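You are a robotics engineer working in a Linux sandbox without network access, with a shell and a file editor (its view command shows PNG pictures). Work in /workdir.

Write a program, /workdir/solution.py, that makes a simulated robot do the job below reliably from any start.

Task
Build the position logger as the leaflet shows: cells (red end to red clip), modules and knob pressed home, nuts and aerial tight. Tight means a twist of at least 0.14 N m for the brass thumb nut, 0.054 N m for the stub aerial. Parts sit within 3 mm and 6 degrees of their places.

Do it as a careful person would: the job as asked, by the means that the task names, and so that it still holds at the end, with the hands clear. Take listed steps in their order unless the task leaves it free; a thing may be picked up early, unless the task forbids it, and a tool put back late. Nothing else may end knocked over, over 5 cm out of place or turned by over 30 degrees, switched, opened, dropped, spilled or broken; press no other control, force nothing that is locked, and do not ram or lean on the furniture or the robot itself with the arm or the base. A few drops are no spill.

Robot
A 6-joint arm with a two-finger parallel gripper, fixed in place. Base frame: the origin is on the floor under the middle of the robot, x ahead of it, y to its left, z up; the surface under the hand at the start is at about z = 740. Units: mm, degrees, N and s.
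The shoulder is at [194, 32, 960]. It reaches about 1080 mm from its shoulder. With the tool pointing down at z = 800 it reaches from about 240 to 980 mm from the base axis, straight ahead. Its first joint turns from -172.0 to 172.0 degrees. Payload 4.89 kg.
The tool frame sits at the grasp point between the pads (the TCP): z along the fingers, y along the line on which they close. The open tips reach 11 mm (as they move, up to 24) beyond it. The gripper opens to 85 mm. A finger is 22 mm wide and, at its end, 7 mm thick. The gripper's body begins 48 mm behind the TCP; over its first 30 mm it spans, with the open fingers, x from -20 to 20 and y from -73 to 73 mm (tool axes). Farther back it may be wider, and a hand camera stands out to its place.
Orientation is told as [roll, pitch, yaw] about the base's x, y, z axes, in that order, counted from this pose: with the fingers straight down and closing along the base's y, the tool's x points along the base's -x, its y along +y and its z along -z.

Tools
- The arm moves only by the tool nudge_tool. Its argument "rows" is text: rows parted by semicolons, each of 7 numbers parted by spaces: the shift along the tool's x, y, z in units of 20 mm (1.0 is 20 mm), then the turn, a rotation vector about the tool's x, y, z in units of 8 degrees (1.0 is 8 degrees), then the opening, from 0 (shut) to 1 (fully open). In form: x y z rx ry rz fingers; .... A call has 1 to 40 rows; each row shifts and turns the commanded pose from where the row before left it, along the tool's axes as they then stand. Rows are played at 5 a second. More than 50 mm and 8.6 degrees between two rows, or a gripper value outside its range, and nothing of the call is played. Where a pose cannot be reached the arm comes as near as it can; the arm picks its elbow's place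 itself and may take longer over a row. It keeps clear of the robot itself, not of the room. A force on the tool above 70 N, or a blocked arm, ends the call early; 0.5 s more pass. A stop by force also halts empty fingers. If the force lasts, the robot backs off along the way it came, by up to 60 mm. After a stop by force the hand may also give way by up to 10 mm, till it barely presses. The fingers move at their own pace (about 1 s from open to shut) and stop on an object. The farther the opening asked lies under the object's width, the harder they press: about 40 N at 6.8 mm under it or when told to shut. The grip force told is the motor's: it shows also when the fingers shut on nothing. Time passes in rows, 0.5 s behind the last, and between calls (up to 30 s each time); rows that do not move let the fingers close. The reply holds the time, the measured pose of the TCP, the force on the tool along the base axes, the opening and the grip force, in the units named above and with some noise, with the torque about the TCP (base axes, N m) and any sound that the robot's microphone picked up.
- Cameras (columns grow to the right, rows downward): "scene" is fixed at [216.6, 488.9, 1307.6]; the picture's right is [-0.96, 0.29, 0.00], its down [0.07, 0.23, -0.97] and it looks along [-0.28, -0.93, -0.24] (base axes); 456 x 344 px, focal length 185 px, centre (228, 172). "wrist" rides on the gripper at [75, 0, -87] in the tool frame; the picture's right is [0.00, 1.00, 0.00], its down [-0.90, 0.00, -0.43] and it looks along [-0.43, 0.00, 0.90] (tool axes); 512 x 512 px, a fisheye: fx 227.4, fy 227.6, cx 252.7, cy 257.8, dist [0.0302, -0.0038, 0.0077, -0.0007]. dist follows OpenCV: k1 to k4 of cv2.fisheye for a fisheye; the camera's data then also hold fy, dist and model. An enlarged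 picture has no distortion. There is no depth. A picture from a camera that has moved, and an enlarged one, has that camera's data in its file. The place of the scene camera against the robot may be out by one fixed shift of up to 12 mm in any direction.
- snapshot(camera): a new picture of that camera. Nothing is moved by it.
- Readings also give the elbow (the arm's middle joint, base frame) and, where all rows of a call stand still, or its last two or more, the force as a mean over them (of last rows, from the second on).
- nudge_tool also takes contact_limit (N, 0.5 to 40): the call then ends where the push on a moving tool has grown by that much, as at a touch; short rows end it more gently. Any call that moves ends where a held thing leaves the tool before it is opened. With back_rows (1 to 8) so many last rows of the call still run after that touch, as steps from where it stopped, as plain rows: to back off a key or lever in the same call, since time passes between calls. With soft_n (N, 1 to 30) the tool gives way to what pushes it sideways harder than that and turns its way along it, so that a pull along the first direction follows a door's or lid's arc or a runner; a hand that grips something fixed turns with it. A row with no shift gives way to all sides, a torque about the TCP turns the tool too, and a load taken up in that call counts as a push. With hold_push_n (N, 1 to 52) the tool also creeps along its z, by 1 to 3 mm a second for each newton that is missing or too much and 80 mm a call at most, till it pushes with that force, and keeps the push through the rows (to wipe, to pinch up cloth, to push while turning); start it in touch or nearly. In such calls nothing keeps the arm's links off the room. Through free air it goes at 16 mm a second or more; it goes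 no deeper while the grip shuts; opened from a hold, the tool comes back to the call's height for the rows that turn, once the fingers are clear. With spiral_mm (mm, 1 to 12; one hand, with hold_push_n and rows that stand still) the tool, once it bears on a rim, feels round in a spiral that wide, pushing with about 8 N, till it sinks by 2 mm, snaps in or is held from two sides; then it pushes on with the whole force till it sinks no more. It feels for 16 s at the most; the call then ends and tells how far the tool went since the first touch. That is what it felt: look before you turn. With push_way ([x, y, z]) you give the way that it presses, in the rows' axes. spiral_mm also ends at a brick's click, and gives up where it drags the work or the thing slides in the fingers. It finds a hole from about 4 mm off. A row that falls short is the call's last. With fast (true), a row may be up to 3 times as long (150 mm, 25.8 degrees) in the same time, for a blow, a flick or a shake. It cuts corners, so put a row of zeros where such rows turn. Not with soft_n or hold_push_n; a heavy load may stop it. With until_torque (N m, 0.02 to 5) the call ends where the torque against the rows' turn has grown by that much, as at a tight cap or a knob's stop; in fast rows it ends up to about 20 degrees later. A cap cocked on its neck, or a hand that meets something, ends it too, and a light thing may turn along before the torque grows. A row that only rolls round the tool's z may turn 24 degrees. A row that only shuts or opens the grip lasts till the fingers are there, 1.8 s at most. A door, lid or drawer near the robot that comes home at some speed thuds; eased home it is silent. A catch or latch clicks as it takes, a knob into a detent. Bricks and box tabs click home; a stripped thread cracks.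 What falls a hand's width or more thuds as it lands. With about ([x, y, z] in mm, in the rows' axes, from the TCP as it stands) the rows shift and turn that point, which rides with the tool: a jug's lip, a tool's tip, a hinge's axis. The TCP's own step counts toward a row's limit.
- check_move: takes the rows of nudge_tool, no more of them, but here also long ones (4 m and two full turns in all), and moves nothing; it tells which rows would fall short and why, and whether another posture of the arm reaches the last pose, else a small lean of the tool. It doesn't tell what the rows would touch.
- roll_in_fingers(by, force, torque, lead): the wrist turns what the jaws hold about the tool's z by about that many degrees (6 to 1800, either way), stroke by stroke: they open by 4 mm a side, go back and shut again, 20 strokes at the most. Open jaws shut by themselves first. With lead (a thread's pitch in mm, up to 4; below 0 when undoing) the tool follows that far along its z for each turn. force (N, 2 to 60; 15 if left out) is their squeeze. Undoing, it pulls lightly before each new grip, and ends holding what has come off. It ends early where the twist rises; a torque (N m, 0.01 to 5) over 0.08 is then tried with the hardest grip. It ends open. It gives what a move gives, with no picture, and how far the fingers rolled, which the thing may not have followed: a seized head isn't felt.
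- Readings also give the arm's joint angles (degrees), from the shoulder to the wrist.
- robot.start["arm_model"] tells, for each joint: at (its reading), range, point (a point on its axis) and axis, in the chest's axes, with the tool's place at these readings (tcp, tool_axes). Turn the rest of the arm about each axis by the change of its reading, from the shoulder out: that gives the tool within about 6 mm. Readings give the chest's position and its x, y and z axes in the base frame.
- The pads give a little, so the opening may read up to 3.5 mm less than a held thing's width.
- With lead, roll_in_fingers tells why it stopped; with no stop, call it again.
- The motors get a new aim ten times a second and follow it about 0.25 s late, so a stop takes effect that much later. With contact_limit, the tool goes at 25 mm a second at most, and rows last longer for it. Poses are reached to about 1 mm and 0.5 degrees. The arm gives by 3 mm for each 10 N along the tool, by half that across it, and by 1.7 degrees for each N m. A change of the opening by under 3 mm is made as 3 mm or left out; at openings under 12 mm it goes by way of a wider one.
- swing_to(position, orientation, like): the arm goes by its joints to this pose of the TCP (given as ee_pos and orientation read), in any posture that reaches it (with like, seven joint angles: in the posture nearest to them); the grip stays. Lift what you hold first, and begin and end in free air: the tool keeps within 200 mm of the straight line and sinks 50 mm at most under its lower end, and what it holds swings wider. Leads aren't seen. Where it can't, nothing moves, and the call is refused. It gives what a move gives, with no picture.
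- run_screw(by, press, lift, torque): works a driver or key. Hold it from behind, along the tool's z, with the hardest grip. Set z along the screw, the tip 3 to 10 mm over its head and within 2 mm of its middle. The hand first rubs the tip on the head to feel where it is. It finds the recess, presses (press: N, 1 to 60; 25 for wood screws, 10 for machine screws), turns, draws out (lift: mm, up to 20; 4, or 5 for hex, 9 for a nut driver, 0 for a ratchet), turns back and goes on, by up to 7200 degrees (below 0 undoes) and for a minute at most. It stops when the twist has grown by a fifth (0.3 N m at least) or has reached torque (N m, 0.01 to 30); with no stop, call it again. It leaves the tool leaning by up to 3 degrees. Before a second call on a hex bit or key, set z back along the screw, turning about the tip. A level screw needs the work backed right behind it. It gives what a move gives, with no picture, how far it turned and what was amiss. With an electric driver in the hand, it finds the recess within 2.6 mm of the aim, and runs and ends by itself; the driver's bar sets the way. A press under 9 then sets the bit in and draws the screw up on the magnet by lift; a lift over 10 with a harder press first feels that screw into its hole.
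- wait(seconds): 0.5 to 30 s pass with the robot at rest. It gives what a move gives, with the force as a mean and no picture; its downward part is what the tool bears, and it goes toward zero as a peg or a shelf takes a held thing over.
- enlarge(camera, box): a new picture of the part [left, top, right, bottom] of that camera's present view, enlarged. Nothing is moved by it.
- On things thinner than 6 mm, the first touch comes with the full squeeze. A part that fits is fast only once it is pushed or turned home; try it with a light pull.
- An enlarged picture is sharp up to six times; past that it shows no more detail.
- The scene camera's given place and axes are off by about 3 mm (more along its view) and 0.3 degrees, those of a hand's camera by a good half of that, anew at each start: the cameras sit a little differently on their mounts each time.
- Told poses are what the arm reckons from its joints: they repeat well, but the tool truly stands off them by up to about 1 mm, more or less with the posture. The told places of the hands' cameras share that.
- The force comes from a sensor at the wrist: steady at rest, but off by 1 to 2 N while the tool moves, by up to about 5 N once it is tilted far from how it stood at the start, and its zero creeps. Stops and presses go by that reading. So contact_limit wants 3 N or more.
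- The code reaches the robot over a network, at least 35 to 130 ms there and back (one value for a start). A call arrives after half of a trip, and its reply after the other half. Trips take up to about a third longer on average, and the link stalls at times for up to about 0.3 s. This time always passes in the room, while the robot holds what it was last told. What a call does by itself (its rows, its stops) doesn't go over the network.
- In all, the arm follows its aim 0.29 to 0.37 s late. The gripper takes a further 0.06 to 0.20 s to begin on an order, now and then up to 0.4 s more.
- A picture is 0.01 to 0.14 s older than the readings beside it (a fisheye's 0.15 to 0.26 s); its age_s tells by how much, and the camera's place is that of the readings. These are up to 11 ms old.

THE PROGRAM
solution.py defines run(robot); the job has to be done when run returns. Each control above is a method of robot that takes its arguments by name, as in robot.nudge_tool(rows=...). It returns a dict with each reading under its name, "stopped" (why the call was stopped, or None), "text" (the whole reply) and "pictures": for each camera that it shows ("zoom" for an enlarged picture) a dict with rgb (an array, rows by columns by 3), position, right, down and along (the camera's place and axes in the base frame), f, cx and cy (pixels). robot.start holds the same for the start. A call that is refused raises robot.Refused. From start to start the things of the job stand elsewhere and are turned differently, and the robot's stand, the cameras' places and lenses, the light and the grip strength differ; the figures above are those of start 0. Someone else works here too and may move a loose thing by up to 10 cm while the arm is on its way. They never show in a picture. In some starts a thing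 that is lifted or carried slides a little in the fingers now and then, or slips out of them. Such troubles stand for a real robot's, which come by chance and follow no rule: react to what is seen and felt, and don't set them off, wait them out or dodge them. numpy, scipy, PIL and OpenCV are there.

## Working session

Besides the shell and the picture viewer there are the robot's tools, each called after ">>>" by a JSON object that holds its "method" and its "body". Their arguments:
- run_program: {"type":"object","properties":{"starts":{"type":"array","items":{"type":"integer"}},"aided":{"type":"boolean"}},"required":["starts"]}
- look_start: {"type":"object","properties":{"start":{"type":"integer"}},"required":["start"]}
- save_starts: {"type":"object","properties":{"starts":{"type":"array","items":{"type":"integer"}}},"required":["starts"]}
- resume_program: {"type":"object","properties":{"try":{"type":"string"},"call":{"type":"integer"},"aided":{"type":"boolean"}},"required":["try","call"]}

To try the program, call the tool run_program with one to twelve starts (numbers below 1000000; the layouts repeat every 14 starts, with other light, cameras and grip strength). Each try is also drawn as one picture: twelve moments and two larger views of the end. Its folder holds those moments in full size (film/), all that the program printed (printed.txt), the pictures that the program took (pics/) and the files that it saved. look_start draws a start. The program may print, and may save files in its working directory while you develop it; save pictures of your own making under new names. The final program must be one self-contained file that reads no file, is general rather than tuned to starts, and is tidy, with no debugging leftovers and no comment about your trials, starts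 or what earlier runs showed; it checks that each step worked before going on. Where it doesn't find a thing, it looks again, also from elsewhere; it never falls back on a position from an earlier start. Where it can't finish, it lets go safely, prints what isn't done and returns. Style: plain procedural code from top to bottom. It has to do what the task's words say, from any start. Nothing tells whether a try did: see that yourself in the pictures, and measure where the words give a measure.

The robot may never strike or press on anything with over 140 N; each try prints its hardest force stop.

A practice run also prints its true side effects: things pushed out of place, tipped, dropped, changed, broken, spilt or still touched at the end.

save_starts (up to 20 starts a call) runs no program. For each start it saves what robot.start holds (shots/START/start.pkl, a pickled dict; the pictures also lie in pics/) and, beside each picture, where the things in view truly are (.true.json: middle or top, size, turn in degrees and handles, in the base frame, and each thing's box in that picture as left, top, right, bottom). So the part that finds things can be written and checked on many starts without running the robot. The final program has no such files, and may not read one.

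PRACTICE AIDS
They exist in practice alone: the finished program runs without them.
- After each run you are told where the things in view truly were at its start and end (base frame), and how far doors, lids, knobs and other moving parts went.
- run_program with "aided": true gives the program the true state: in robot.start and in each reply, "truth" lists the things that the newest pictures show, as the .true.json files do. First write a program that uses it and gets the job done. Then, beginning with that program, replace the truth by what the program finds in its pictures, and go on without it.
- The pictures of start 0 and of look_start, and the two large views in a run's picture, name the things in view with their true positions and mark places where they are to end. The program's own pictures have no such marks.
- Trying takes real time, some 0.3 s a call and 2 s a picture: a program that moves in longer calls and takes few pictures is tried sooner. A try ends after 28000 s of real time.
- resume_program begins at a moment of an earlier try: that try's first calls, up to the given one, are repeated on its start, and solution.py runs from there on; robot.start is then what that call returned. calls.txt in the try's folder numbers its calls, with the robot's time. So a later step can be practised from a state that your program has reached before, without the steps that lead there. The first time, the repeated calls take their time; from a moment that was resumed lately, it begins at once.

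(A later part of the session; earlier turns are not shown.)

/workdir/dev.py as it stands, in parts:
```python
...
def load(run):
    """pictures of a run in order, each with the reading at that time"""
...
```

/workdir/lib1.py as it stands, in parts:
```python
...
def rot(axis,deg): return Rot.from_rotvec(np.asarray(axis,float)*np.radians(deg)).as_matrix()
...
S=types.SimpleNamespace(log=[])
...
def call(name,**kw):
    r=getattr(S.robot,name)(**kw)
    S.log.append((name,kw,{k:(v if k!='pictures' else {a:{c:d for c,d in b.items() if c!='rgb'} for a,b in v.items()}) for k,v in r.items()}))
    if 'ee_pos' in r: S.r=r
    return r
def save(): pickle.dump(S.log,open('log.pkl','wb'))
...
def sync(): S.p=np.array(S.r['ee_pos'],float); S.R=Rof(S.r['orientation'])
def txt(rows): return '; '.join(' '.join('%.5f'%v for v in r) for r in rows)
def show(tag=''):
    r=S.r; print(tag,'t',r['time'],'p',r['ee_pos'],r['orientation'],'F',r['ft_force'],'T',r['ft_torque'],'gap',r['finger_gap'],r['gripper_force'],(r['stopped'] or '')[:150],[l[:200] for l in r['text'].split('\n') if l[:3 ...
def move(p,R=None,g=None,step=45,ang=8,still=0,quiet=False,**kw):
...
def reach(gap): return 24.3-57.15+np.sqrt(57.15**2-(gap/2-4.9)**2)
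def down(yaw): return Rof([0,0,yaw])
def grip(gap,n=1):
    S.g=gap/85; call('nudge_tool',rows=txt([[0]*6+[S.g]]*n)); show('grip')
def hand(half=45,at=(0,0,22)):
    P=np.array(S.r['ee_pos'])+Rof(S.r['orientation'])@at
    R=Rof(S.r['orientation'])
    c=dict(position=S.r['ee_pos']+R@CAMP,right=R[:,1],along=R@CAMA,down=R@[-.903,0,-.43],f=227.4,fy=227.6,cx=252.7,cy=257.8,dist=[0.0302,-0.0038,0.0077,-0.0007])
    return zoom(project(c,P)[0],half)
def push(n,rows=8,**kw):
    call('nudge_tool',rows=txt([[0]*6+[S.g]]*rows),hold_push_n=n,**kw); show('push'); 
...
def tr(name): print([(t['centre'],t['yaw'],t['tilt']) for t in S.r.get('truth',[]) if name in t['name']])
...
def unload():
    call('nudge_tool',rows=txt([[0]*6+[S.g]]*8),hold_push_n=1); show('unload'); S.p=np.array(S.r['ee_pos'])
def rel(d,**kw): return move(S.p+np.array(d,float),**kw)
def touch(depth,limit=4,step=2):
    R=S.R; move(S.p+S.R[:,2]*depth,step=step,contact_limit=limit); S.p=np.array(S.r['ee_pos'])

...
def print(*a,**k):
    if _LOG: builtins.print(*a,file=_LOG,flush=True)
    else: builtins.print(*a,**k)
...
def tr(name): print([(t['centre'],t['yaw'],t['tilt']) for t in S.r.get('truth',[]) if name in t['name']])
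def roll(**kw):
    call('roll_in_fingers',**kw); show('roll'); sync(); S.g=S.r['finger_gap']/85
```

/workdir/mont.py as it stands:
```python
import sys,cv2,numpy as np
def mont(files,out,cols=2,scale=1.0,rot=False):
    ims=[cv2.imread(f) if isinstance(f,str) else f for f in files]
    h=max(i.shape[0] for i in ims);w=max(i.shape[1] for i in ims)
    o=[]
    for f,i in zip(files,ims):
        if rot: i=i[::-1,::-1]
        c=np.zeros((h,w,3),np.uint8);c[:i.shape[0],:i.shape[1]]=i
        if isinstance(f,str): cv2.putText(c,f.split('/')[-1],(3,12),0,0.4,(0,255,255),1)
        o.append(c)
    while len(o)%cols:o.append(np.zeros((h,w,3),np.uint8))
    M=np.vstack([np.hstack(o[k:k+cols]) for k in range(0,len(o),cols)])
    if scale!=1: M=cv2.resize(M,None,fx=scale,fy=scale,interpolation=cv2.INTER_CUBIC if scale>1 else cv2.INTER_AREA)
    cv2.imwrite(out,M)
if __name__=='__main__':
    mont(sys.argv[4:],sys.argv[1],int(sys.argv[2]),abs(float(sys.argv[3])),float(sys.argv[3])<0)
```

>>> {"method": "resume_program", "body": {"try": "runs/008_start0", "call": 77, "aided": true}}

```text
start 0: the program ran to its end; ended at 299 s after 48 calls; force stops 0; side effects: none; picture: runs/009_start0/film.png
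truly, at the start (base frame, mm): white pillar middle [459.0, -579.0, 762.0], turned 53.0 degrees; white pillar middle [406.0, -520.0, 762.0], turned 140.0 degrees; white pillar middle [347.0, -558.0, 762.0], turned -159.0 degrees; white pillar middle [469.0, -718.0, 762.0], turned -96.0 degrees; clear cover middle [495.0, -295.0, 774.0], turned 0.0 degrees; yellow lithium cell middle [434.0, -440.0, 759.0], turned -90.0 degrees; yellow lithium cell middle [366.0, -371.0, 759.0], turned -95.0 degrees; controller module middle [423.0, -850.0, 748.0], turned 93.0 degrees; compass module middle [590.0, -646.0, 757.0], turned 101.0 degrees; radio module middle [552.0, -815.0, 757.0], turned 127.0 degrees; charger module middle [636.0, -669.0, 757.0], turned -116.0 degrees; screen module middle [499.0, -764.0, 757.0], turned -149.0 degrees; encoder module middle [504.0, -842.0, 749.0], turned 17.0 degrees; brass thumb nut middle [351.0, -458.0, 757.0], turned 123.0 degrees; brass thumb nut middle [395.0, -485.0, 757.0], turned -178.0 degrees; brass thumb nut middle [397.0, -575.0, 757.0], turned -50.0 degrees
truly, at the end (base frame, mm): white pillar middle [490.0, -414.0, 772.0], turned 47.0 degrees; white pillar middle [489.0, -604.0, 772.0], turned 126.0 degrees; white pillar middle [609.0, -605.0, 772.0], turned -88.0 degrees; white pillar middle [610.0, -415.0, 772.0], turned -123.0 degrees; clear cover middle [550.0, -509.0, 796.0], turned -90.0 degrees; yellow lithium cell middle [434.0, -440.0, 759.0], turned -90.0 degrees; yellow lithium cell middle [364.0, -371.0, 759.0], turned -95.0 degrees; controller module middle [423.0, -850.0, 748.0], turned 93.0 degrees; compass module middle [590.0, -646.0, 757.0], turned 101.0 degrees; receiver module middle [511.0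, -689.0, 758.0], turned 87.0 degrees; screen module middle [499.0, -764.0, 757.0], turned -149.0 degrees; encoder module middle [504.0, -842.0, 749.0], turned 17.0 degrees; brass thumb nut middle [490.0, -414.0, 794.0], turned -164.0 degrees; brass thumb nut middle [491.0, -673.0, 759.0], turned 35.0 degrees; brass thumb nut middle [397.0, -575.0, 757.0], turned -50.0 degrees; brass thumb nut middle [354.0, -839.0, 750.0], turned 0.0 degrees
```

```bash
cd /workdir; cat runs/009*/out.txt | cut -c1-330; P=(runs/009*/pics/*zoom.png); python3 mont.py v/a.png 4 0.75 ${P[@]: -12}; tail -1 runs/009*/calls.txt
```

```text
[ 488. -275.  900.] t 111.9 p [487.6, -275.2, 900.0] [-0.3, 0.1, 0.4] F [-0.6, -0.1, -0.4] T [0.03, -0.09, -0.01] gap 30.4 0.1  []
[ 488. -275.  830.] t 113.4 p [487.7, -275.6, 830.5] [-0.3, 0.1, 0.3] F [-0.6, 0.4, -0.5] T [-0.06, -0.09, 0.0] gap 30.4 0.2  []
[ 488.  -275.   794.3] t 114.9 p [487.5, -275.7, 794.9] [-0.3, 0.1, 0.3] F [-0.1, 0.3, 0.1] T [-0.05, -0.02, 0.01] gap 30.4 0.0  []
grip t 116.4 p [487.5, -275.7, 794.9] [-0.2, 0.1, 0.3] F [0.2, 0.4, 0.0] T [-0.1, -0.06, 0.02] gap 14.1 40.1  []
[ 488. -275.  870.] t 119.0 p [487.3, -275.2, 870.6] [-0.2, 0.1, 0.3] F [-0.6, 0.3, -2.1] T [-0.01, -0.06, -0.02] gap 14.1 40.1  []
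[([495.0, -297.0, 850.0], 0.0, 0)]
[ 570.  -503.   866.3] t 122.5 p [570.3, -503.5, 867.0] [0.1, -0.2, -89.7] F [-0.9, 0.9, -1.5] T [-0.1, -0.14, 0.0] gap 14.1 39.1  []
[ 570.  -503.   834.3] t 123.8 p [570.7, -503.5, 835.5] [0.0, -0.2, -89.6] F [-0.3, 0.1, -1.4] T [-0.01, -0.07, -0.01] gap 14.1 40.0  []
[([549.0, -511.0, 815.0], -90.0, 0)]
[ 570.  -503.   809.3] t 126.0 p [570.7, -503.5, 826.5] [-0.1, -0.1, -89.6] F [-0.4, 0.3, -1.2] T [0.0, -0.05, -0.01] gap 14.1 40.0 stopped in row 8: the force on the tool changed by as much as was asked; the commanded pose now lies on the row's line, as far along as the tool got []
[([549.0, -511.0, 806.0], -90.0, 0)]
push t 127.5 p [570.8, -503.4, 816.7] [-0.1, 0.0, -89.8] F [1.7, 2.4, -0.1] T [0.1, -0.19, -0.07] gap 14.1 39.8  []
unload t 129.7 p [570.8, -503.4, 816.7] [-0.1, 0.0, -89.8] F [1.9, 2.4, -0.2] T [0.07, -0.18, -0.04] gap 14.1 40.0  []
[([549.0, -511.0, 796.0], -90.0, 0)]
grip t 130.8 p [570.5, -503.8, 816.6] [-0.1, 0.0, -89.8] F [0.0, 0.3, 0.1] T [-0.04, 0.0, 0.01] gap 27.9 0.0  []
[ 570.8 -503.4  876.7] t 131.8 p [570.3, -503.3, 877.2] [-0.1, 0.0, -89.8] F [0.0, 0.4, -0.7] T [-0.04, 0.0, -0.01] gap 27.9 0.0  []
[([549.0, -511.0, 796.0], -90.0, 0)]
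[ 351.  -458.   777.6] t 138.1 p [350.3, -459.2, 778.5] [-0.2, -0.2, -89.6] F [-0.4, 0.5, -0.6] T [-0.09, 0.03, -0.01] gap 33.6 0.0  []
grip t 139.4 p [350.4, -459.2, 778.5] [-0.2, -0.2, -89.6] F [-0.1, 0.6, -0.2] T [-0.08, -0.03, 0.0] gap 19.9 39.7  []
[ 490.  -415.   828.6] t 144.2 p [489.6, -415.3, 828.7] [-0.2, -0.2, -89.6] F [-0.2, 0.1, -0.2] T [0.0, -0.03, 0.01] gap 19.9 40.1  []
[([490.0, -414.0, 807.0], 123.0, 1), ([395.0, -485.0, 757.0], -178.0, 0), ([397.0, -575.0, 757.0], -50.0, 0)]
[ 490.  -415.   812.6] t 146.3 p [489.9, -415.8, 820.0] [0.0, -0.2, -89.6] F [0.0, 0.3, -0.1] T [-0.07, -0.08, 0.02] gap 18.8 40.2 stopped in row 7: the force on the tool changed by as much as was asked; the commanded pose now lies on the row's line, as far along as the tool got []
[([490.0, -414.0, 798.0], 135.0, 0), ([395.0, -485.0, 757.0], -178.0, 0), ([397.0, -575.0, 757.0], -50.0, 0)]
roll t 196.2 p [490.2, -414.6, 819.3] [-0.7, -0.8, -89.8] F [-0.3, -0.1, -0.5] T [0.02, -0.05, 0.0] gap 29.3 0.1  ['fingers rolled: 720.0', 'strokes: 6']
[([490.0, -414.0, 797.0], 135.0, 0), ([395.0, -485.0, 757.0], -178.0, 0), ([397.0, -575.0, 757.0], -50.0, 0)]
roll t 260.0 p [490.0, -414.1, 817.1] [0.3, -0.6, 150.4] F [-0.2, 0.4, -0.4] T [-0.04, -0.02, 0.01] gap 29.3 0.1  ['fingers rolled: 1020.0', 'strokes: 7']
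[([490.0, -414.0, 794.0], -164.0, 0), ([395.0, -485.0, 757.0], -178.0, 0), ([397.0, -575.0, 757.0], -50.0, 0)]
[([490.0, -414.0, 794.0], -164.0, 0), ([395.0, -485.0, 757.0], -178.0, 0), ([397.0, -575.0, 757.0], -50.0, 0)]
[ 395.  -485.   777.6] t 267.4 p [395.3, -485.1, 777.7] [0.0, -0.2, -90.1] F [0.1, 0.3, -0.2] T [-0.04, 0.01, 0.0] gap 34.0 0.1  []
grip t 268.8 p [395.4, -485.1, 777.8] [0.0, -0.2, -90.1] F [0.1, 0.5, 0.1] T [-0.07, -0.01, 0.01] gap 19.2 40.3  []
[ 491.  -604.5  828.6] t 273.4 p [490.9, -604.8, 828.6] [0.0, -0.2, -90.1] F [-0.4, 0.6, -0.3] T [-0.08, -0.06, 0.0] gap 19.2 39.5  []
[([490.0, -414.0, 794.0], -164.0, 0), ([491.0, -605.0, 808.0], -179.0, 0), ([397.0, -575.0, 757.0], -50.0, 0)]
[ 491.  -604.5  812.6] t 275.3 p [491.2, -605.3, 821.7] [0.0, -0.2, -90.1] F [-0.3, 0.6, -0.4] T [-0.08, -0.03, 0.0] gap 19.2 40.0 stopped in row 7: the force on the tool changed by as much as was asked; the commanded pose now lies on the row's line, as far along as the tool got []
[([490.0, -414.0, 794.0], -164.0, 0), ([491.0, -605.0, 801.0], -179.0, 0), ([397.0, -575.0, 757.0], -50.0, 0)]
roll t 295.6 p [492.0, -605.3, 818.9] [0.4, -0.3, -40.1] F [0.2, 0.1, -0.6] T [0.0, 0.03, 0.0] gap 0.0 31.6 the grip shut on nothing ['fingers rolled: 130.0', 'strokes: 2', 'stopped: the grip shut on nothing']
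[([490.0, -414.0, 794.0], -164.0, 0), ([491.0, -673.0, 759.0], 35.0, 35), ([397.0, -575.0, 757.0], -50.0, 0)]
roll t 297.8 p [492.0, -605.2, 818.9] [0.4, -0.3, -40.1] F [0.0, 0.3, -0.7] T [-0.03, 0.0, -0.01] gap 0.0 32.0 the jaws are shut, and hold nothing ['fingers rolled: 0.0', 'strokes: 0', 'stopped: the jaws are shut, and hold nothing']
[([490.0, -414.0, 794.0], -164.0, 0), ([491.0, -673.0, 759.0], 35.0, 35), ([397.0, -575.0, 757.0], -50.0, 0)]
[([490.0, -414.0, 794.0], -164.0, 0), ([491.0, -673.0, 759.0], 35.0, 35), ([397.0, -575.0, 757.0], -50.0, 0)]
125 298.9 s nudge_tool
```

View /workdir/v/a.png

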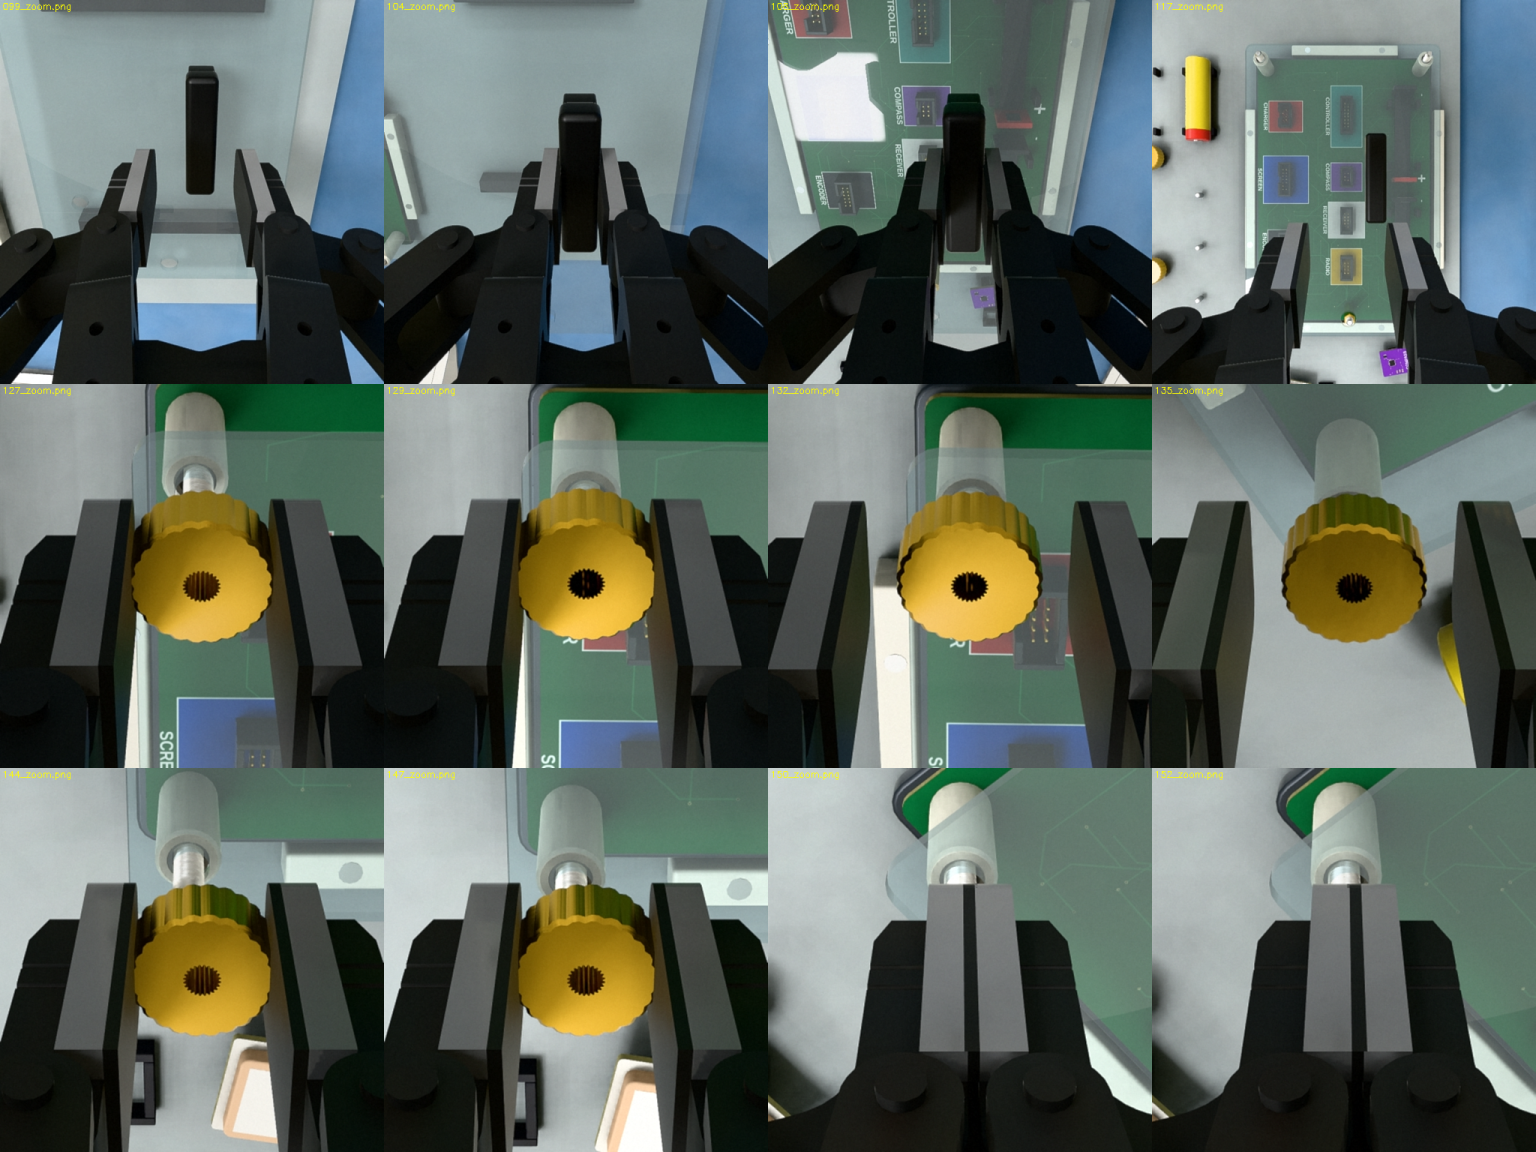

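```bash
cd /workdir
python3 - <<'E'
import pickle
L=pickle.load(open('runs/009_start0/log.pkl','rb'))
for i,(n,k,r) in enumerate(L):
    if n=='roll_in_fingers': print(i,k,'|',r['text'].replace('\n',' | '),r['stopped'],[x for x in r],'\n')
E
sed -n '100,125p' runs/009_start0/calls.txt | tr '\n' ';'
```

```text
28 {'by': 720, 'lead': 1, 'torque': 0.2} | time: 196.2 | ee_pos: [490.2, -414.6, 819.3] | orientation: [-0.7, -0.8, -89.8] | ft_force: [-0.3, -0.1, -0.5] | mean force: [-0.58, -0.09, -0.54] | ft_torque: [0.02, -0.05, 0.0] | finger_gap: 29.3 | gripper_force: 0.1 | joint angles: [-56.5, 28.3, 0.0, 106.0, 134.6, 91.0, 33.3] | elbow: [177.1, -164.1, 1334.0] | chest position: [0.0, 0.0, 959.8] | chest axes: [[1.0, 0.0, 0.0], [0.0, 1.0, 0.0], [0.0, 0.0, 1.0]] | fingers rolled: 720.0 | strokes: 6 None ['stopped', 'text', 'time', 'ee_pos', 'orientation', 'ft_force', 'mean force', 'ft_torque', 'finger_gap', 'gripper_force', 'joint angles', 'elbow', 'chest position', 'chest axes', 'fingers rolled', 'strokes', 'truth', 'pictures'] 

30 {'by': 1800, 'lead': 1, 'torque': 0.2} | time: 260.0 | ee_pos: [490.0, -414.1, 817.1] | orientation: [0.3, -0.6, 150.4] | ft_force: [-0.2, 0.4, -0.4] | mean force: [-0.3, 0.3, -0.46] | ft_torque: [-0.04, -0.02, 0.01] | finger_gap: 29.3 | gripper_force: 0.1 | joint angles: [-56.7, 28.6, 0.0, 105.7, 133.8, 90.5, 152.9] | elbow: [177.1, -166.1, 1332.9] | chest position: [0.0, 0.0, 959.8] | chest axes: [[1.0, 0.0, 0.0], [0.0, 1.0, 0.0], [0.0, 0.0, 1.0]] | fingers rolled: 1020.0 | strokes: 7 None ['stopped', 'text', 'time', 'ee_pos', 'orientation', 'ft_force', 'mean force', 'ft_torque', 'finger_gap', 'gripper_force', 'joint angles', 'elbow', 'chest position', 'chest axes', 'fingers rolled', 'strokes', 'truth', 'pictures'] 

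43 {'by': 720, 'lead': 1, 'torque': 0.2} | time: 295.6 | ee_pos: [492.0, -605.3, 818.9] | orientation: [0.4, -0.3, -40.1] | ft_force: [0.2, 0.1, -0.6] | mean force: [-0.01, 0.29, -0.61] | ft_torque: [0.0, 0.03, 0.0] | finger_gap: 0.0 | gripper_force: 31.6 | joint angles: [-65.0, 44.1, 0.0, 77.3, 121.5, 89.5, -25.0] | elbow: [191.0, -264.9, 1265.1] | chest position: [0.0, 0.0, 959.8] | chest axes: [[1.0, 0.0, 0.0], [0.0, 1.0, 0.0], [0.0, 0.0, 1.0]] | fingers rolled: 130.0 | strokes: 2 | stopped: the grip shut on nothing the grip shut on nothing ['stopped', 'text', 'time', 'ee_pos', 'orientation', 'ft_force', 'mean force', 'ft_torque', 'finger_gap', 'gripper_force', 'joint angles', 'elbow', 'chest position', 'chest axes', 'fingers rolled', 'strokes', 'truth', 'pictures'] 

45 {'by': 1800, 'lead': 1, 'torque': 0.2} | time: 297.8 | ee_pos: [492.0, -605.2, 818.9] | orientation: [0.4, -0.3, -40.1] | ft_force: [0.0, 0.3, -0.7] | mean force: [0.01, 0.27, -0.61] | ft_torque: [-0.03, 0.0, -0.01] | finger_gap: 0.0 | gripper_force: 32.0 | joint angles: [-65.0, 44.1, 0.0, 77.3, 121.5, 89.5, -25.0] | elbow: [191.0, -264.9, 1265.1] | chest position: [0.0, 0.0, 959.8] | chest axes: [[1.0, 0.0, 0.0], [0.0, 1.0, 0.0], [0.0, 0.0, 1.0]] | fingers rolled: 0.0 | strokes: 0 | stopped: the jaws are shut, and hold nothing the jaws are shut, and hold nothing ['stopped', 'text', 'time', 'ee_pos', 'orientation', 'ft_force', 'mean force', 'ft_torque', 'finger_gap', 'gripper_force', 'joint angles', 'elbow', 'chest position', 'chest axes', 'fingers rolled', 'strokes', 'truth', 'pictures'] 

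100 141.2 s nudge_tool;101 142.8 s nudge_tool;102 144.2 s nudge_tool;103 144.3 s enlarge;104 146.3 s nudge_tool;105 146.3 s enlarge;106 196.2 s roll_in_fingers;107 196.3 s enlarge;108 260.0 s roll_in_fingers;109 260.1 s enlarge;110 261.2 s nudge_tool;111 264.8 s nudge_tool;112 265.9 s nudge_tool;113 267.4 s nudge_tool;114 268.8 s nudge_tool;115 270.7 s nudge_tool;116 272.1 s nudge_tool;117 273.4 s nudge_tool;118 273.4 s enlarge;119 275.3 s nudge_tool;120 275.4 s enlarge;121 295.6 s roll_in_fingers;122 295.6 s enlarge;123 297.8 s roll_in_fingers;124 297.9 s enlarge;125 298.9 s nudge_tool;
```

```bash
cd /workdir; cat >> lib1.py <<'E'
def spin(deg,per=24,**kw):
    n=int(np.ceil(abs(deg)/per))
    call('nudge_tool',rows=txt([[0,0,0,0,0,deg/n/8,S.g]]*n+[[0]*6+[S.g]]*kw.pop('still',0)),**kw); S.R=S.R@rot(Z,deg); show('spin %d q6 %.0f'%(deg,S.r['joint angles'][6]))
def q6(): return S.r['joint angles'][6]
E
cat lib1.py > solution.py; cat >> solution.py <<'E'
def B(u,v,z): return np.array([550+v,-510-u,z])
def run(robot):
    S.robot=robot; call('wait',seconds=0.5); sync(); S.g=0
    tot=165-q6(); spin(tot); tr('nut')
    for k in range(4):
        grip(28); spin(-165-q6()); rel([0,0,-0.7],quiet=True); grip(0); spin(330,until_torque=0.1); tr('nut'); tot+=330
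    grip(28); spin(-165-q6()); grip(0)
    for k in range(22):
        spin(15)
        if q6()>160: break
    tr('nut')
    grip(28); spin(-165-q6()); grip(0)
    for k in range(14):
        spin(15)
    tr('nut')
    grip(28); rel([0,0,60])
    move([377,-690,880],down(-90),g=28/85)
    move([377,-690,755+reach(13)],step=15,still=1)
    grip(0); move([377,-690,880],step=15); hand(60,(0,0,5))
    p=B(92,2,789+reach(13))
    move(p+[0,0,45],quiet=True); move(p+[0,0,18],still=2); hand(60,(0,0,15)); tr('aerial')
    touch(20); tr('aerial'); push(8,4,spiral_mm=3); tr('aerial'); unload(); hand(60,(0,0,15))
    roll(by=1800,lead=0.7,torque=0.075); tr('aerial')
    roll(by=1800,lead=0.7,torque=0.075); tr('aerial'); hand(60,(0,0,15))
    save()
E
```

```text
(no output)
```

>>> {"method": "resume_program", "body": {"try": "runs/009_start0", "call": 105, "aided": true}}

```text
start 0: the program ran to its end; ended at 376 s after 81 calls; force stops 0; side effects: none; picture: runs/010_start0/film.png
truly, at the start (base frame, mm): white pillar middle [459.0, -579.0, 762.0], turned 53.0 degrees; white pillar middle [406.0, -520.0, 762.0], turned 140.0 degrees; white pillar middle [347.0, -558.0, 762.0], turned -159.0 degrees; white pillar middle [469.0, -718.0, 762.0], turned -96.0 degrees; clear cover middle [495.0, -295.0, 774.0], turned 0.0 degrees; yellow lithium cell middle [434.0, -440.0, 759.0], turned -90.0 degrees; yellow lithium cell middle [366.0, -371.0, 759.0], turned -95.0 degrees; controller module middle [423.0, -850.0, 748.0], turned 93.0 degrees; compass module middle [590.0, -646.0, 757.0], turned 101.0 degrees; radio module middle [552.0, -815.0, 757.0], turned 127.0 degrees; charger module middle [636.0, -669.0, 757.0], turned -116.0 degrees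; screen module middle [499.0, -764.0, 757.0], turned -149.0 degrees; encoder module middle [504.0, -842.0, 749.0], turned 17.0 degrees; brass thumb nut middle [351.0, -458.0, 757.0], turned 123.0 degrees; brass thumb nut middle [395.0, -485.0, 757.0], turned -178.0 degrees; brass thumb nut middle [397.0, -575.0, 757.0], turned -50.0 degrees
truly, at the end (base frame, mm): white pillar middle [492.0, -414.0, 772.0], turned 46.0 degrees; white pillar middle [490.0, -605.0, 772.0], turned 132.0 degrees; white pillar middle [611.0, -415.0, 772.0], turned -123.0 degrees; clear cover middle [551.0, -510.0, 796.0], turned -90.0 degrees; yellow lithium cell middle [434.0, -440.0, 759.0], turned -90.0 degrees; yellow lithium cell middle [364.0, -371.0, 759.0], turned -95.0 degrees; controller module middle [423.0, -850.0, 748.0], turned 93.0 degrees; compass module middle [590.0, -646.0, 757.0], turned 101.0 degrees; receiver module middle [509.0, -674.0, 758.0], turned -11.0 degrees; radio module middle [552.0, -815.0, 757.0], turned 127.0 degrees; charger module middle [636.0, -669.0, 757.0], turned -116.0 degrees; screen module middle [499.0, -764.0, 757.0], turned -149.0 degrees; encoder module middle [504.0, -842.0, 749.0], turned 17.0 degrees; brass thumb nut middle [491.0, -414.0, 794.0], turned -57.0 degrees; brass thumb nut middle [395.0, -485.0, 757.0], turned -178.0 degrees; brass thumb nut middle [397.0, -575.0, 757.0], turned -50.0 degrees
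```

```bash
cd /workdir; cat runs/010*/out.txt | sed -E 's/\[[-0-9.]+, [-0-9.]+, ([-0-9.]+)\] F/\1 F/; s/, \(\[39.*//' | cut -c1-260; P=(runs/010*/pics/*zoom.png); python3 mont.py v/a.png 4 0.7 ${P[@]: -4}
```

```text
spin 132 q6 165 t 148.5 p [489.5, -414.9, 825.9] 138.0 F [0.6, 3.3, 0.4] T [0.12, -0.11, 0.03] gap 19.2 39.4  []
[([490.0, -415.0, 798.0], 4.0, 0)
grip t 149.6 p [489.1, -415.8, 825.8] 138.0 F [-0.3, 0.1, -0.5] T [-0.01, -0.02, 0.0] gap 27.9 0.0  []
spin -330 q6 -165 t 153.2 p [489.2, -415.7, 825.9] 108.1 F [0.3, 0.4, -0.2] T [-0.06, 0.05, 0.0] gap 27.9 0.0  []
grip t 155.3 p [489.5, -415.6, 825.4] 108.1 F [0.4, 0.3, -0.7] T [-0.03, 0.02, 0.0] gap 20.3 39.4  []
spin 330 q6 165 t 160.0 p [489.9, -415.9, 825.3] 138.2 F [0.2, -0.7, -1.2] T [0.0, 0.0, -0.02] gap 20.3 39.8  []
[([490.0, -415.0, 798.0], 35.0, 0)
grip t 161.9 p [489.4, -415.7, 825.6] 138.2 F [-0.6, 0.6, -0.3] T [-0.07, -0.07, -0.01] gap 27.9 0.2  []
spin -329 q6 -165 t 165.5 p [489.4, -415.5, 825.6] 107.8 F [-0.5, 0.4, 0.0] T [-0.05, -0.07, 0.0] gap 27.9 0.1  []
grip t 167.6 p [489.4, -415.6, 824.5] 107.8 F [-0.9, 0.0, -0.1] T [-0.01, -0.1, 0.0] gap 20.3 39.4  []
spin 330 q6 165 t 171.9 p [489.5, -415.7, 824.4] 137.9 F [0.3, -0.7, -1.4] T [-0.01, -0.01, -0.02] gap 20.3 40.2  []
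[([490.0, -415.0, 797.0], 65.0, 0)
grip t 173.8 p [489.6, -415.7, 824.8] 137.9 F [-0.4, -0.2, -0.3] T [0.04, -0.05, -0.01] gap 27.9 0.0  []
spin -330 q6 -165 t 177.3 p [489.6, -415.6, 824.8] 108.0 F [-0.5, 0.3, 0.1] T [-0.03, -0.08, -0.01] gap 27.9 0.0  []
grip t 179.4 p [489.3, -415.5, 823.8] 107.8 F [-1.0, 0.2, 0.0] T [-0.04, -0.02, -0.01] gap 19.2 39.7  []
spin 330 q6 165 t 184.1 p [489.6, -415.6, 823.7] 137.7 F [-0.1, -0.3, -1.7] T [-0.02, -0.05, -0.01] gap 19.2 39.8  []
[([490.0, -415.0, 796.0], 93.0, 0)
grip t 186.2 p [489.5, -415.5, 823.6] 137.7 F [-0.3, 0.3, -0.3] T [-0.04, -0.05, 0.0] gap 27.9 0.2  []
spin -330 q6 -165 t 189.8 p [489.6, -415.4, 823.8] 108.2 F [-0.3, 0.2, -0.2] T [-0.02, -0.04, -0.01] gap 27.9 0.1  []
grip t 191.9 p [489.5, -415.5, 823.8] 108.2 F [-0.8, 0.0, -0.3] T [-0.03, -0.01, -0.02] gap 20.3 39.8  []
spin 330 q6 165 t 195.8 p [489.6, -415.5, 823.0] 138.0 F [-0.4, 0.2, -0.3] T [0.2, -0.15, 0.01] gap 20.3 40.0  []
[([490.0, -415.0, 795.0], 124.0, 0)
grip t 197.4 p [489.6, -415.5, 823.0] 138.0 F [-0.4, 0.1, -0.4] T [0.0, -0.06, -0.01] gap 27.9 0.0  []
spin -330 q6 -165 t 200.9 p [489.7, -415.5, 823.2] 108.4 F [-0.6, 0.4, -0.1] T [-0.07, -0.07, 0.0] gap 27.9 0.1  []
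grip t 202.1 p [489.6, -415.5, 823.2] 108.3 F [-0.4, 0.4, 0.0] T [-0.06, -0.04, 0.01] gap 20.3 40.0  []
spin 15 q6 -150 t 203.0 p [489.6, -415.6, 823.2] 93.3 F [-0.2, 0.1, -0.1] T [-0.02, -0.01, 0.02] gap 20.3 39.7  []
spin 15 q6 -135 t 203.9 p [489.5, -415.6, 823.1] 78.0 F [0.4, -0.8, -0.3] T [0.13, 0.22, -0.02] gap 20.3 40.2  []
spin 15 q6 -120 t 204.7 p [489.5, -415.6, 823.1] 63.3 F [0.2, 0.4, -0.4] T [-0.08, 0.04, -0.01] gap 20.3 40.4  []
spin 15 q6 -105 t 205.6 p [489.4, -415.6, 823.1] 48.0 F [0.0, 0.0, -0.2] T [-0.01, 0.02, 0.01] gap 20.3 39.6  []
spin 15 q6 -90 t 206.4 p [489.4, -415.6, 823.0] 33.2 F [-0.7, 0.3, -0.2] T [-0.03, -0.08, -0.02] gap 20.3 40.4  []
spin 15 q6 -75 t 207.3 p [489.3, -415.5, 823.0] 18.1 F [-0.7, 0.4, -0.4] T [-0.06, -0.08, 0.0] gap 20.3 39.8  []
spin 15 q6 -60 t 208.2 p [489.2, -415.4, 823.0] 3.3 F [-0.8, -0.1, -0.1] T [0.04, 0.03, 0.0] gap 20.3 39.3  []
spin 15 q6 -45 t 209.0 p [489.2, -415.4, 822.9] -11.9 F [-0.4, 0.8, -0.2] T [-0.1, -0.02, 0.0] gap 20.3 40.1  []
spin 15 q6 -30 t 210.0 p [489.2, -415.3, 822.9] -26.8 F [0.1, 0.3, -0.6] T [-0.02, 0.03, 0.02] gap 20.3 40.2  []
spin 15 q6 -15 t 210.8 p [489.3, -415.3, 822.9] -41.8 F [-0.2, 0.0, -0.5] T [0.02, -0.02, 0.0] gap 20.3 39.8  []
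spin 15 q6 -0 t 211.7 p [489.3, -415.3, 822.8] -57.0 F [-0.3, 0.6, -0.3] T [-0.05, -0.03, 0.02] gap 20.3 38.9  []
spin 15 q6 15 t 212.6 p [489.4, -415.2, 822.8] -71.7 F [-0.1, 0.7, -0.1] T [-0.07, -0.02, -0.01] gap 20.3 39.5  []
spin 15 q6 30 t 214.3 p [489.4, -415.2, 822.8] -86.9 F [0.2, 0.6, -0.3] T [-0.08, 0.0, -0.02] gap 20.3 39.8  []
spin 15 q6 45 t 215.1 p [489.5, -415.3, 823.0] -101.7 F [0.1, 0.3, -0.8] T [-0.07, -0.01, 0.01] gap 20.3 39.5  []
spin 15 q6 60 t 216.0 p [489.6, -415.3, 822.9] -117.1 F [-0.3, 0.2, -0.6] T [-0.02, -0.04, 0.02] gap 20.3 39.5  []
spin 15 q6 75 t 216.8 p [489.6, -415.2, 822.7] -131.8 F [-0.5, 1.0, -0.5] T [-0.11, -0.05, 0.0] gap 20.3 39.6  []
spin 15 q6 90 t 217.7 p [489.8, -415.3, 823.1] -147.0 F [0.1, -0.1, -0.9] T [0.02, 0.0, 0.02] gap 20.3 39.3  []
spin 15 q6 105 t 218.6 p [489.8, -415.3, 822.9] -161.8 F [-0.9, 0.6, -1.0] T [-0.09, -0.11, -0.01] gap 20.3 39.3  []
spin 15 q6 120 t 219.4 p [489.8, -415.3, 822.8] -176.9 F [-0.4, 0.6, -0.6] T [-0.06, -0.05, 0.0] gap 20.3 39.3  []
spin 15 q6 135 t 220.3 p [489.9, -415.5, 823.4] 168.4 F [0.2, -0.5, -1.1] T [0.0, -0.01, -0.01] gap 20.3 39.7  []
spin 15 q6 150 t 221.2 p [490.0, -415.5, 823.2] 153.2 F [-0.2, 0.5, -1.0] T [-0.08, -0.03, 0.0] gap 20.3 40.4  []
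spin 15 q6 165 t 222.0 p [490.0, -415.5, 823.1] 138.1 F [-0.7, 0.8, -0.6] T [-0.1, -0.1, 0.01] gap 20.3 40.0  []
[([490.0, -415.0, 795.0], 153.0, 0)
grip t 224.1 p [490.0, -415.5, 823.0] 138.1 F [-0.5, 0.3, -0.4] T [-0.02, -0.07, 0.0] gap 27.9 0.0  []
spin -329 q6 -165 t 227.6 p [489.5, -415.3, 823.2] 108.3 F [-0.2, 0.3, -0.1] T [-0.03, -0.02, 0.0] gap 27.9 0.1  []
grip t 228.8 p [489.6, -415.3, 823.4] 108.2 F [0.6, 0.4, 0.7] T [0.0, -0.02, -0.01] gap 18.8 39.5  []
spin 15 q6 -150 t 229.7 p [489.6, -415.3, 823.4] 92.8 F [-0.2, 0.0, -0.1] T [-0.01, -0.03, 0.0] gap 18.8 39.8  []
spin 15 q6 -135 t 230.6 p [489.6, -415.3, 823.4] 78.0 F [-0.5, 0.1, 0.1] T [-0.01, -0.08, 0.01] gap 18.8 39.9  []
spin 15 q6 -120 t 231.4 p [489.5, -415.4, 823.3] 62.9 F [-0.2, -0.2, -0.4] T [0.02, -0.03, 0.01] gap 18.8 38.7  []
spin 15 q6 -105 t 232.4 p [489.5, -415.4, 823.3] 48.0 F [-0.1, -0.1, -0.5] T [0.0, -0.03, 0.01] gap 18.8 40.0  []
spin 15 q6 -90 t 233.2 p [489.5, -415.3, 823.3] 32.9 F [0.0, 0.7, -0.6] T [-0.08, 0.01, 0.01] gap 18.8 40.1  []
spin 15 q6 -75 t 234.1 p [489.5, -415.3, 823.2] 17.9 F [0.0, -0.4, -0.4] T [0.0, 0.03, -0.02] gap 18.8 39.7  []
spin 15 q6 -60 t 235.0 p [489.5, -415.3, 823.2] 3.1 F [0.2, 0.1, -0.8] T [-0.04, 0.04, 0.01] gap 18.8 39.5  []
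spin 15 q6 -45 t 235.8 p [489.5, -415.3, 823.2] -12.1 F [-0.1, 0.0, 0.1] T [-0.02, -0.01, -0.01] gap 18.8 39.8  []
spin 15 q6 -30 t 236.7 p [489.6, -415.2, 823.2] -26.9 F [0.7, 0.5, -0.4] T [0.01, 0.02, 0.01] gap 18.8 40.4  []
spin 15 q6 -15 t 237.5 p [489.6, -415.2, 823.1] -42.1 F [0.4, 0.6, -0.4] T [-0.09, 0.04, 0.01] gap 18.8 39.7  []
spin 15 q6 0 t 238.5 p [489.6, -415.2, 823.1] -57.0 F [0.1, 2.3, 0.1] T [-0.05, -0.08, -0.02] gap 18.8 39.9  []
spin 15 q6 15 t 239.4 p [489.6, -415.2, 823.1] -71.9 F [0.5, 3.1, -0.4] T [-0.03, -0.04, 0.01] gap 18.8 39.6  []
spin 15 q6 30 t 240.2 p [489.6, -415.2, 823.1] -87.2 F [1.0, 2.9, 0.0] T [0.0, 0.0, 0.02] gap 18.8 39.4  []
spin 15 q6 45 t 241.1 p [489.6, -415.3, 823.0] -102.2 F [0.7, 3.8, -0.1] T [-0.09, -0.05, 0.02] gap 18.8 39.8  []
[([490.0, -415.0, 794.0], -57.0, 0)
grip t 242.1 p [489.5, -415.5, 823.3] -102.2 F [0.0, 0.3, -0.2] T [-0.04, 0.01, 0.0] gap 28.3 0.1  []
[ 489.8 -415.4  883.4] t 243.2 p [489.4, -415.8, 883.8] -102.2 F [0.1, 0.3, -0.9] T [-0.03, 0.01, -0.02] gap 28.3 0.1  []
[ 377. -690.  880.] t 246.1 p [376.0, -690.0, 879.0] -90.1 F [0.0, -0.2, -0.5] T [0.04, 0.0, 0.0] gap 28.3 0.1  []
[ 377.  -690.   779.3] t 249.2 p [376.1, -690.1, 778.3] -90.1 F [0.0, 0.3, 0.3] T [-0.03, 0.0, 0.0] gap 28.3 0.2  []
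grip t 250.9 p [376.3, -690.1, 778.3] -90.1 F [0.9, 0.0, 0.3] T [0.0, 0.03, 0.0] gap 13.1 39.6  []
[ 377. -690.  880.] t 252.9 p [376.1, -690.3, 879.6] -90.1 F [0.0, 0.2, -0.5] T [-0.02, 0.0, 0.0] gap 13.1 39.8  []
[ 552.  -602.   831.3] t 256.1 p [551.3, -602.7, 831.1] -90.1 F [-0.2, 0.2, -0.4] T [-0.01, -0.03, 0.0] gap 13.1 39.7  []
[([551.0, -602.0, 832.0], -90.0, 0)]
[ 552.  -602.   811.3] t 258.1 p [551.2, -602.3, 822.3] -90.1 F [-0.4, 0.1, 0.3] T [-0.01, -0.05, 0.01] gap 13.1 39.6 stopped in row 7: the force on the tool changed by as much as was asked; the commanded pose now lies on the row's line, as far along as the to
[([551.0, -602.0, 823.0], -90.0, 0)]
push t 263.6 p [552.5, -603.2, 819.3] -90.1 F [0.8, 0.1, 0.3] T [0.0, 0.01, -0.01] gap 13.1 39.9 stopped in row 4: it sank and bears again, or is held from two sides; the commanded pose is now the measured one ['the tool went since the first touch: [1.5, -0.9,
[([553.0, -603.0, 820.0], -90.0, 0)]
unload t 265.9 p [552.6, -603.1, 819.2] -90.2 F [-0.2, 0.4, 2.3] T [0.03, 0.01, -0.01] gap 13.1 39.9  []
roll t 330.6 p [553.5, -602.9, 817.0] 149.7 F [-0.2, 0.4, -0.2] T [-0.05, -0.02, 0.0] gap 21.7 0.2  ['fingers rolled: 1020.0', 'strokes: 7']
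[([554.0, -603.0, 818.0], -29.0, 0)]
roll t 375.8 p [554.0, -602.9, 817.0] -35.1 F [-0.5, 0.0, -0.4] T [0.01, -0.06, 0.0] gap 21.3 0.1 the twist at the wrist rose to the torque asked for ['fingers rolled: 414.0', 'strokes: 5', 'stopped: the twist at the wrist rose to the torque asked for']
[([554.0, -602.0, 817.0], -86.0, 0)]
```

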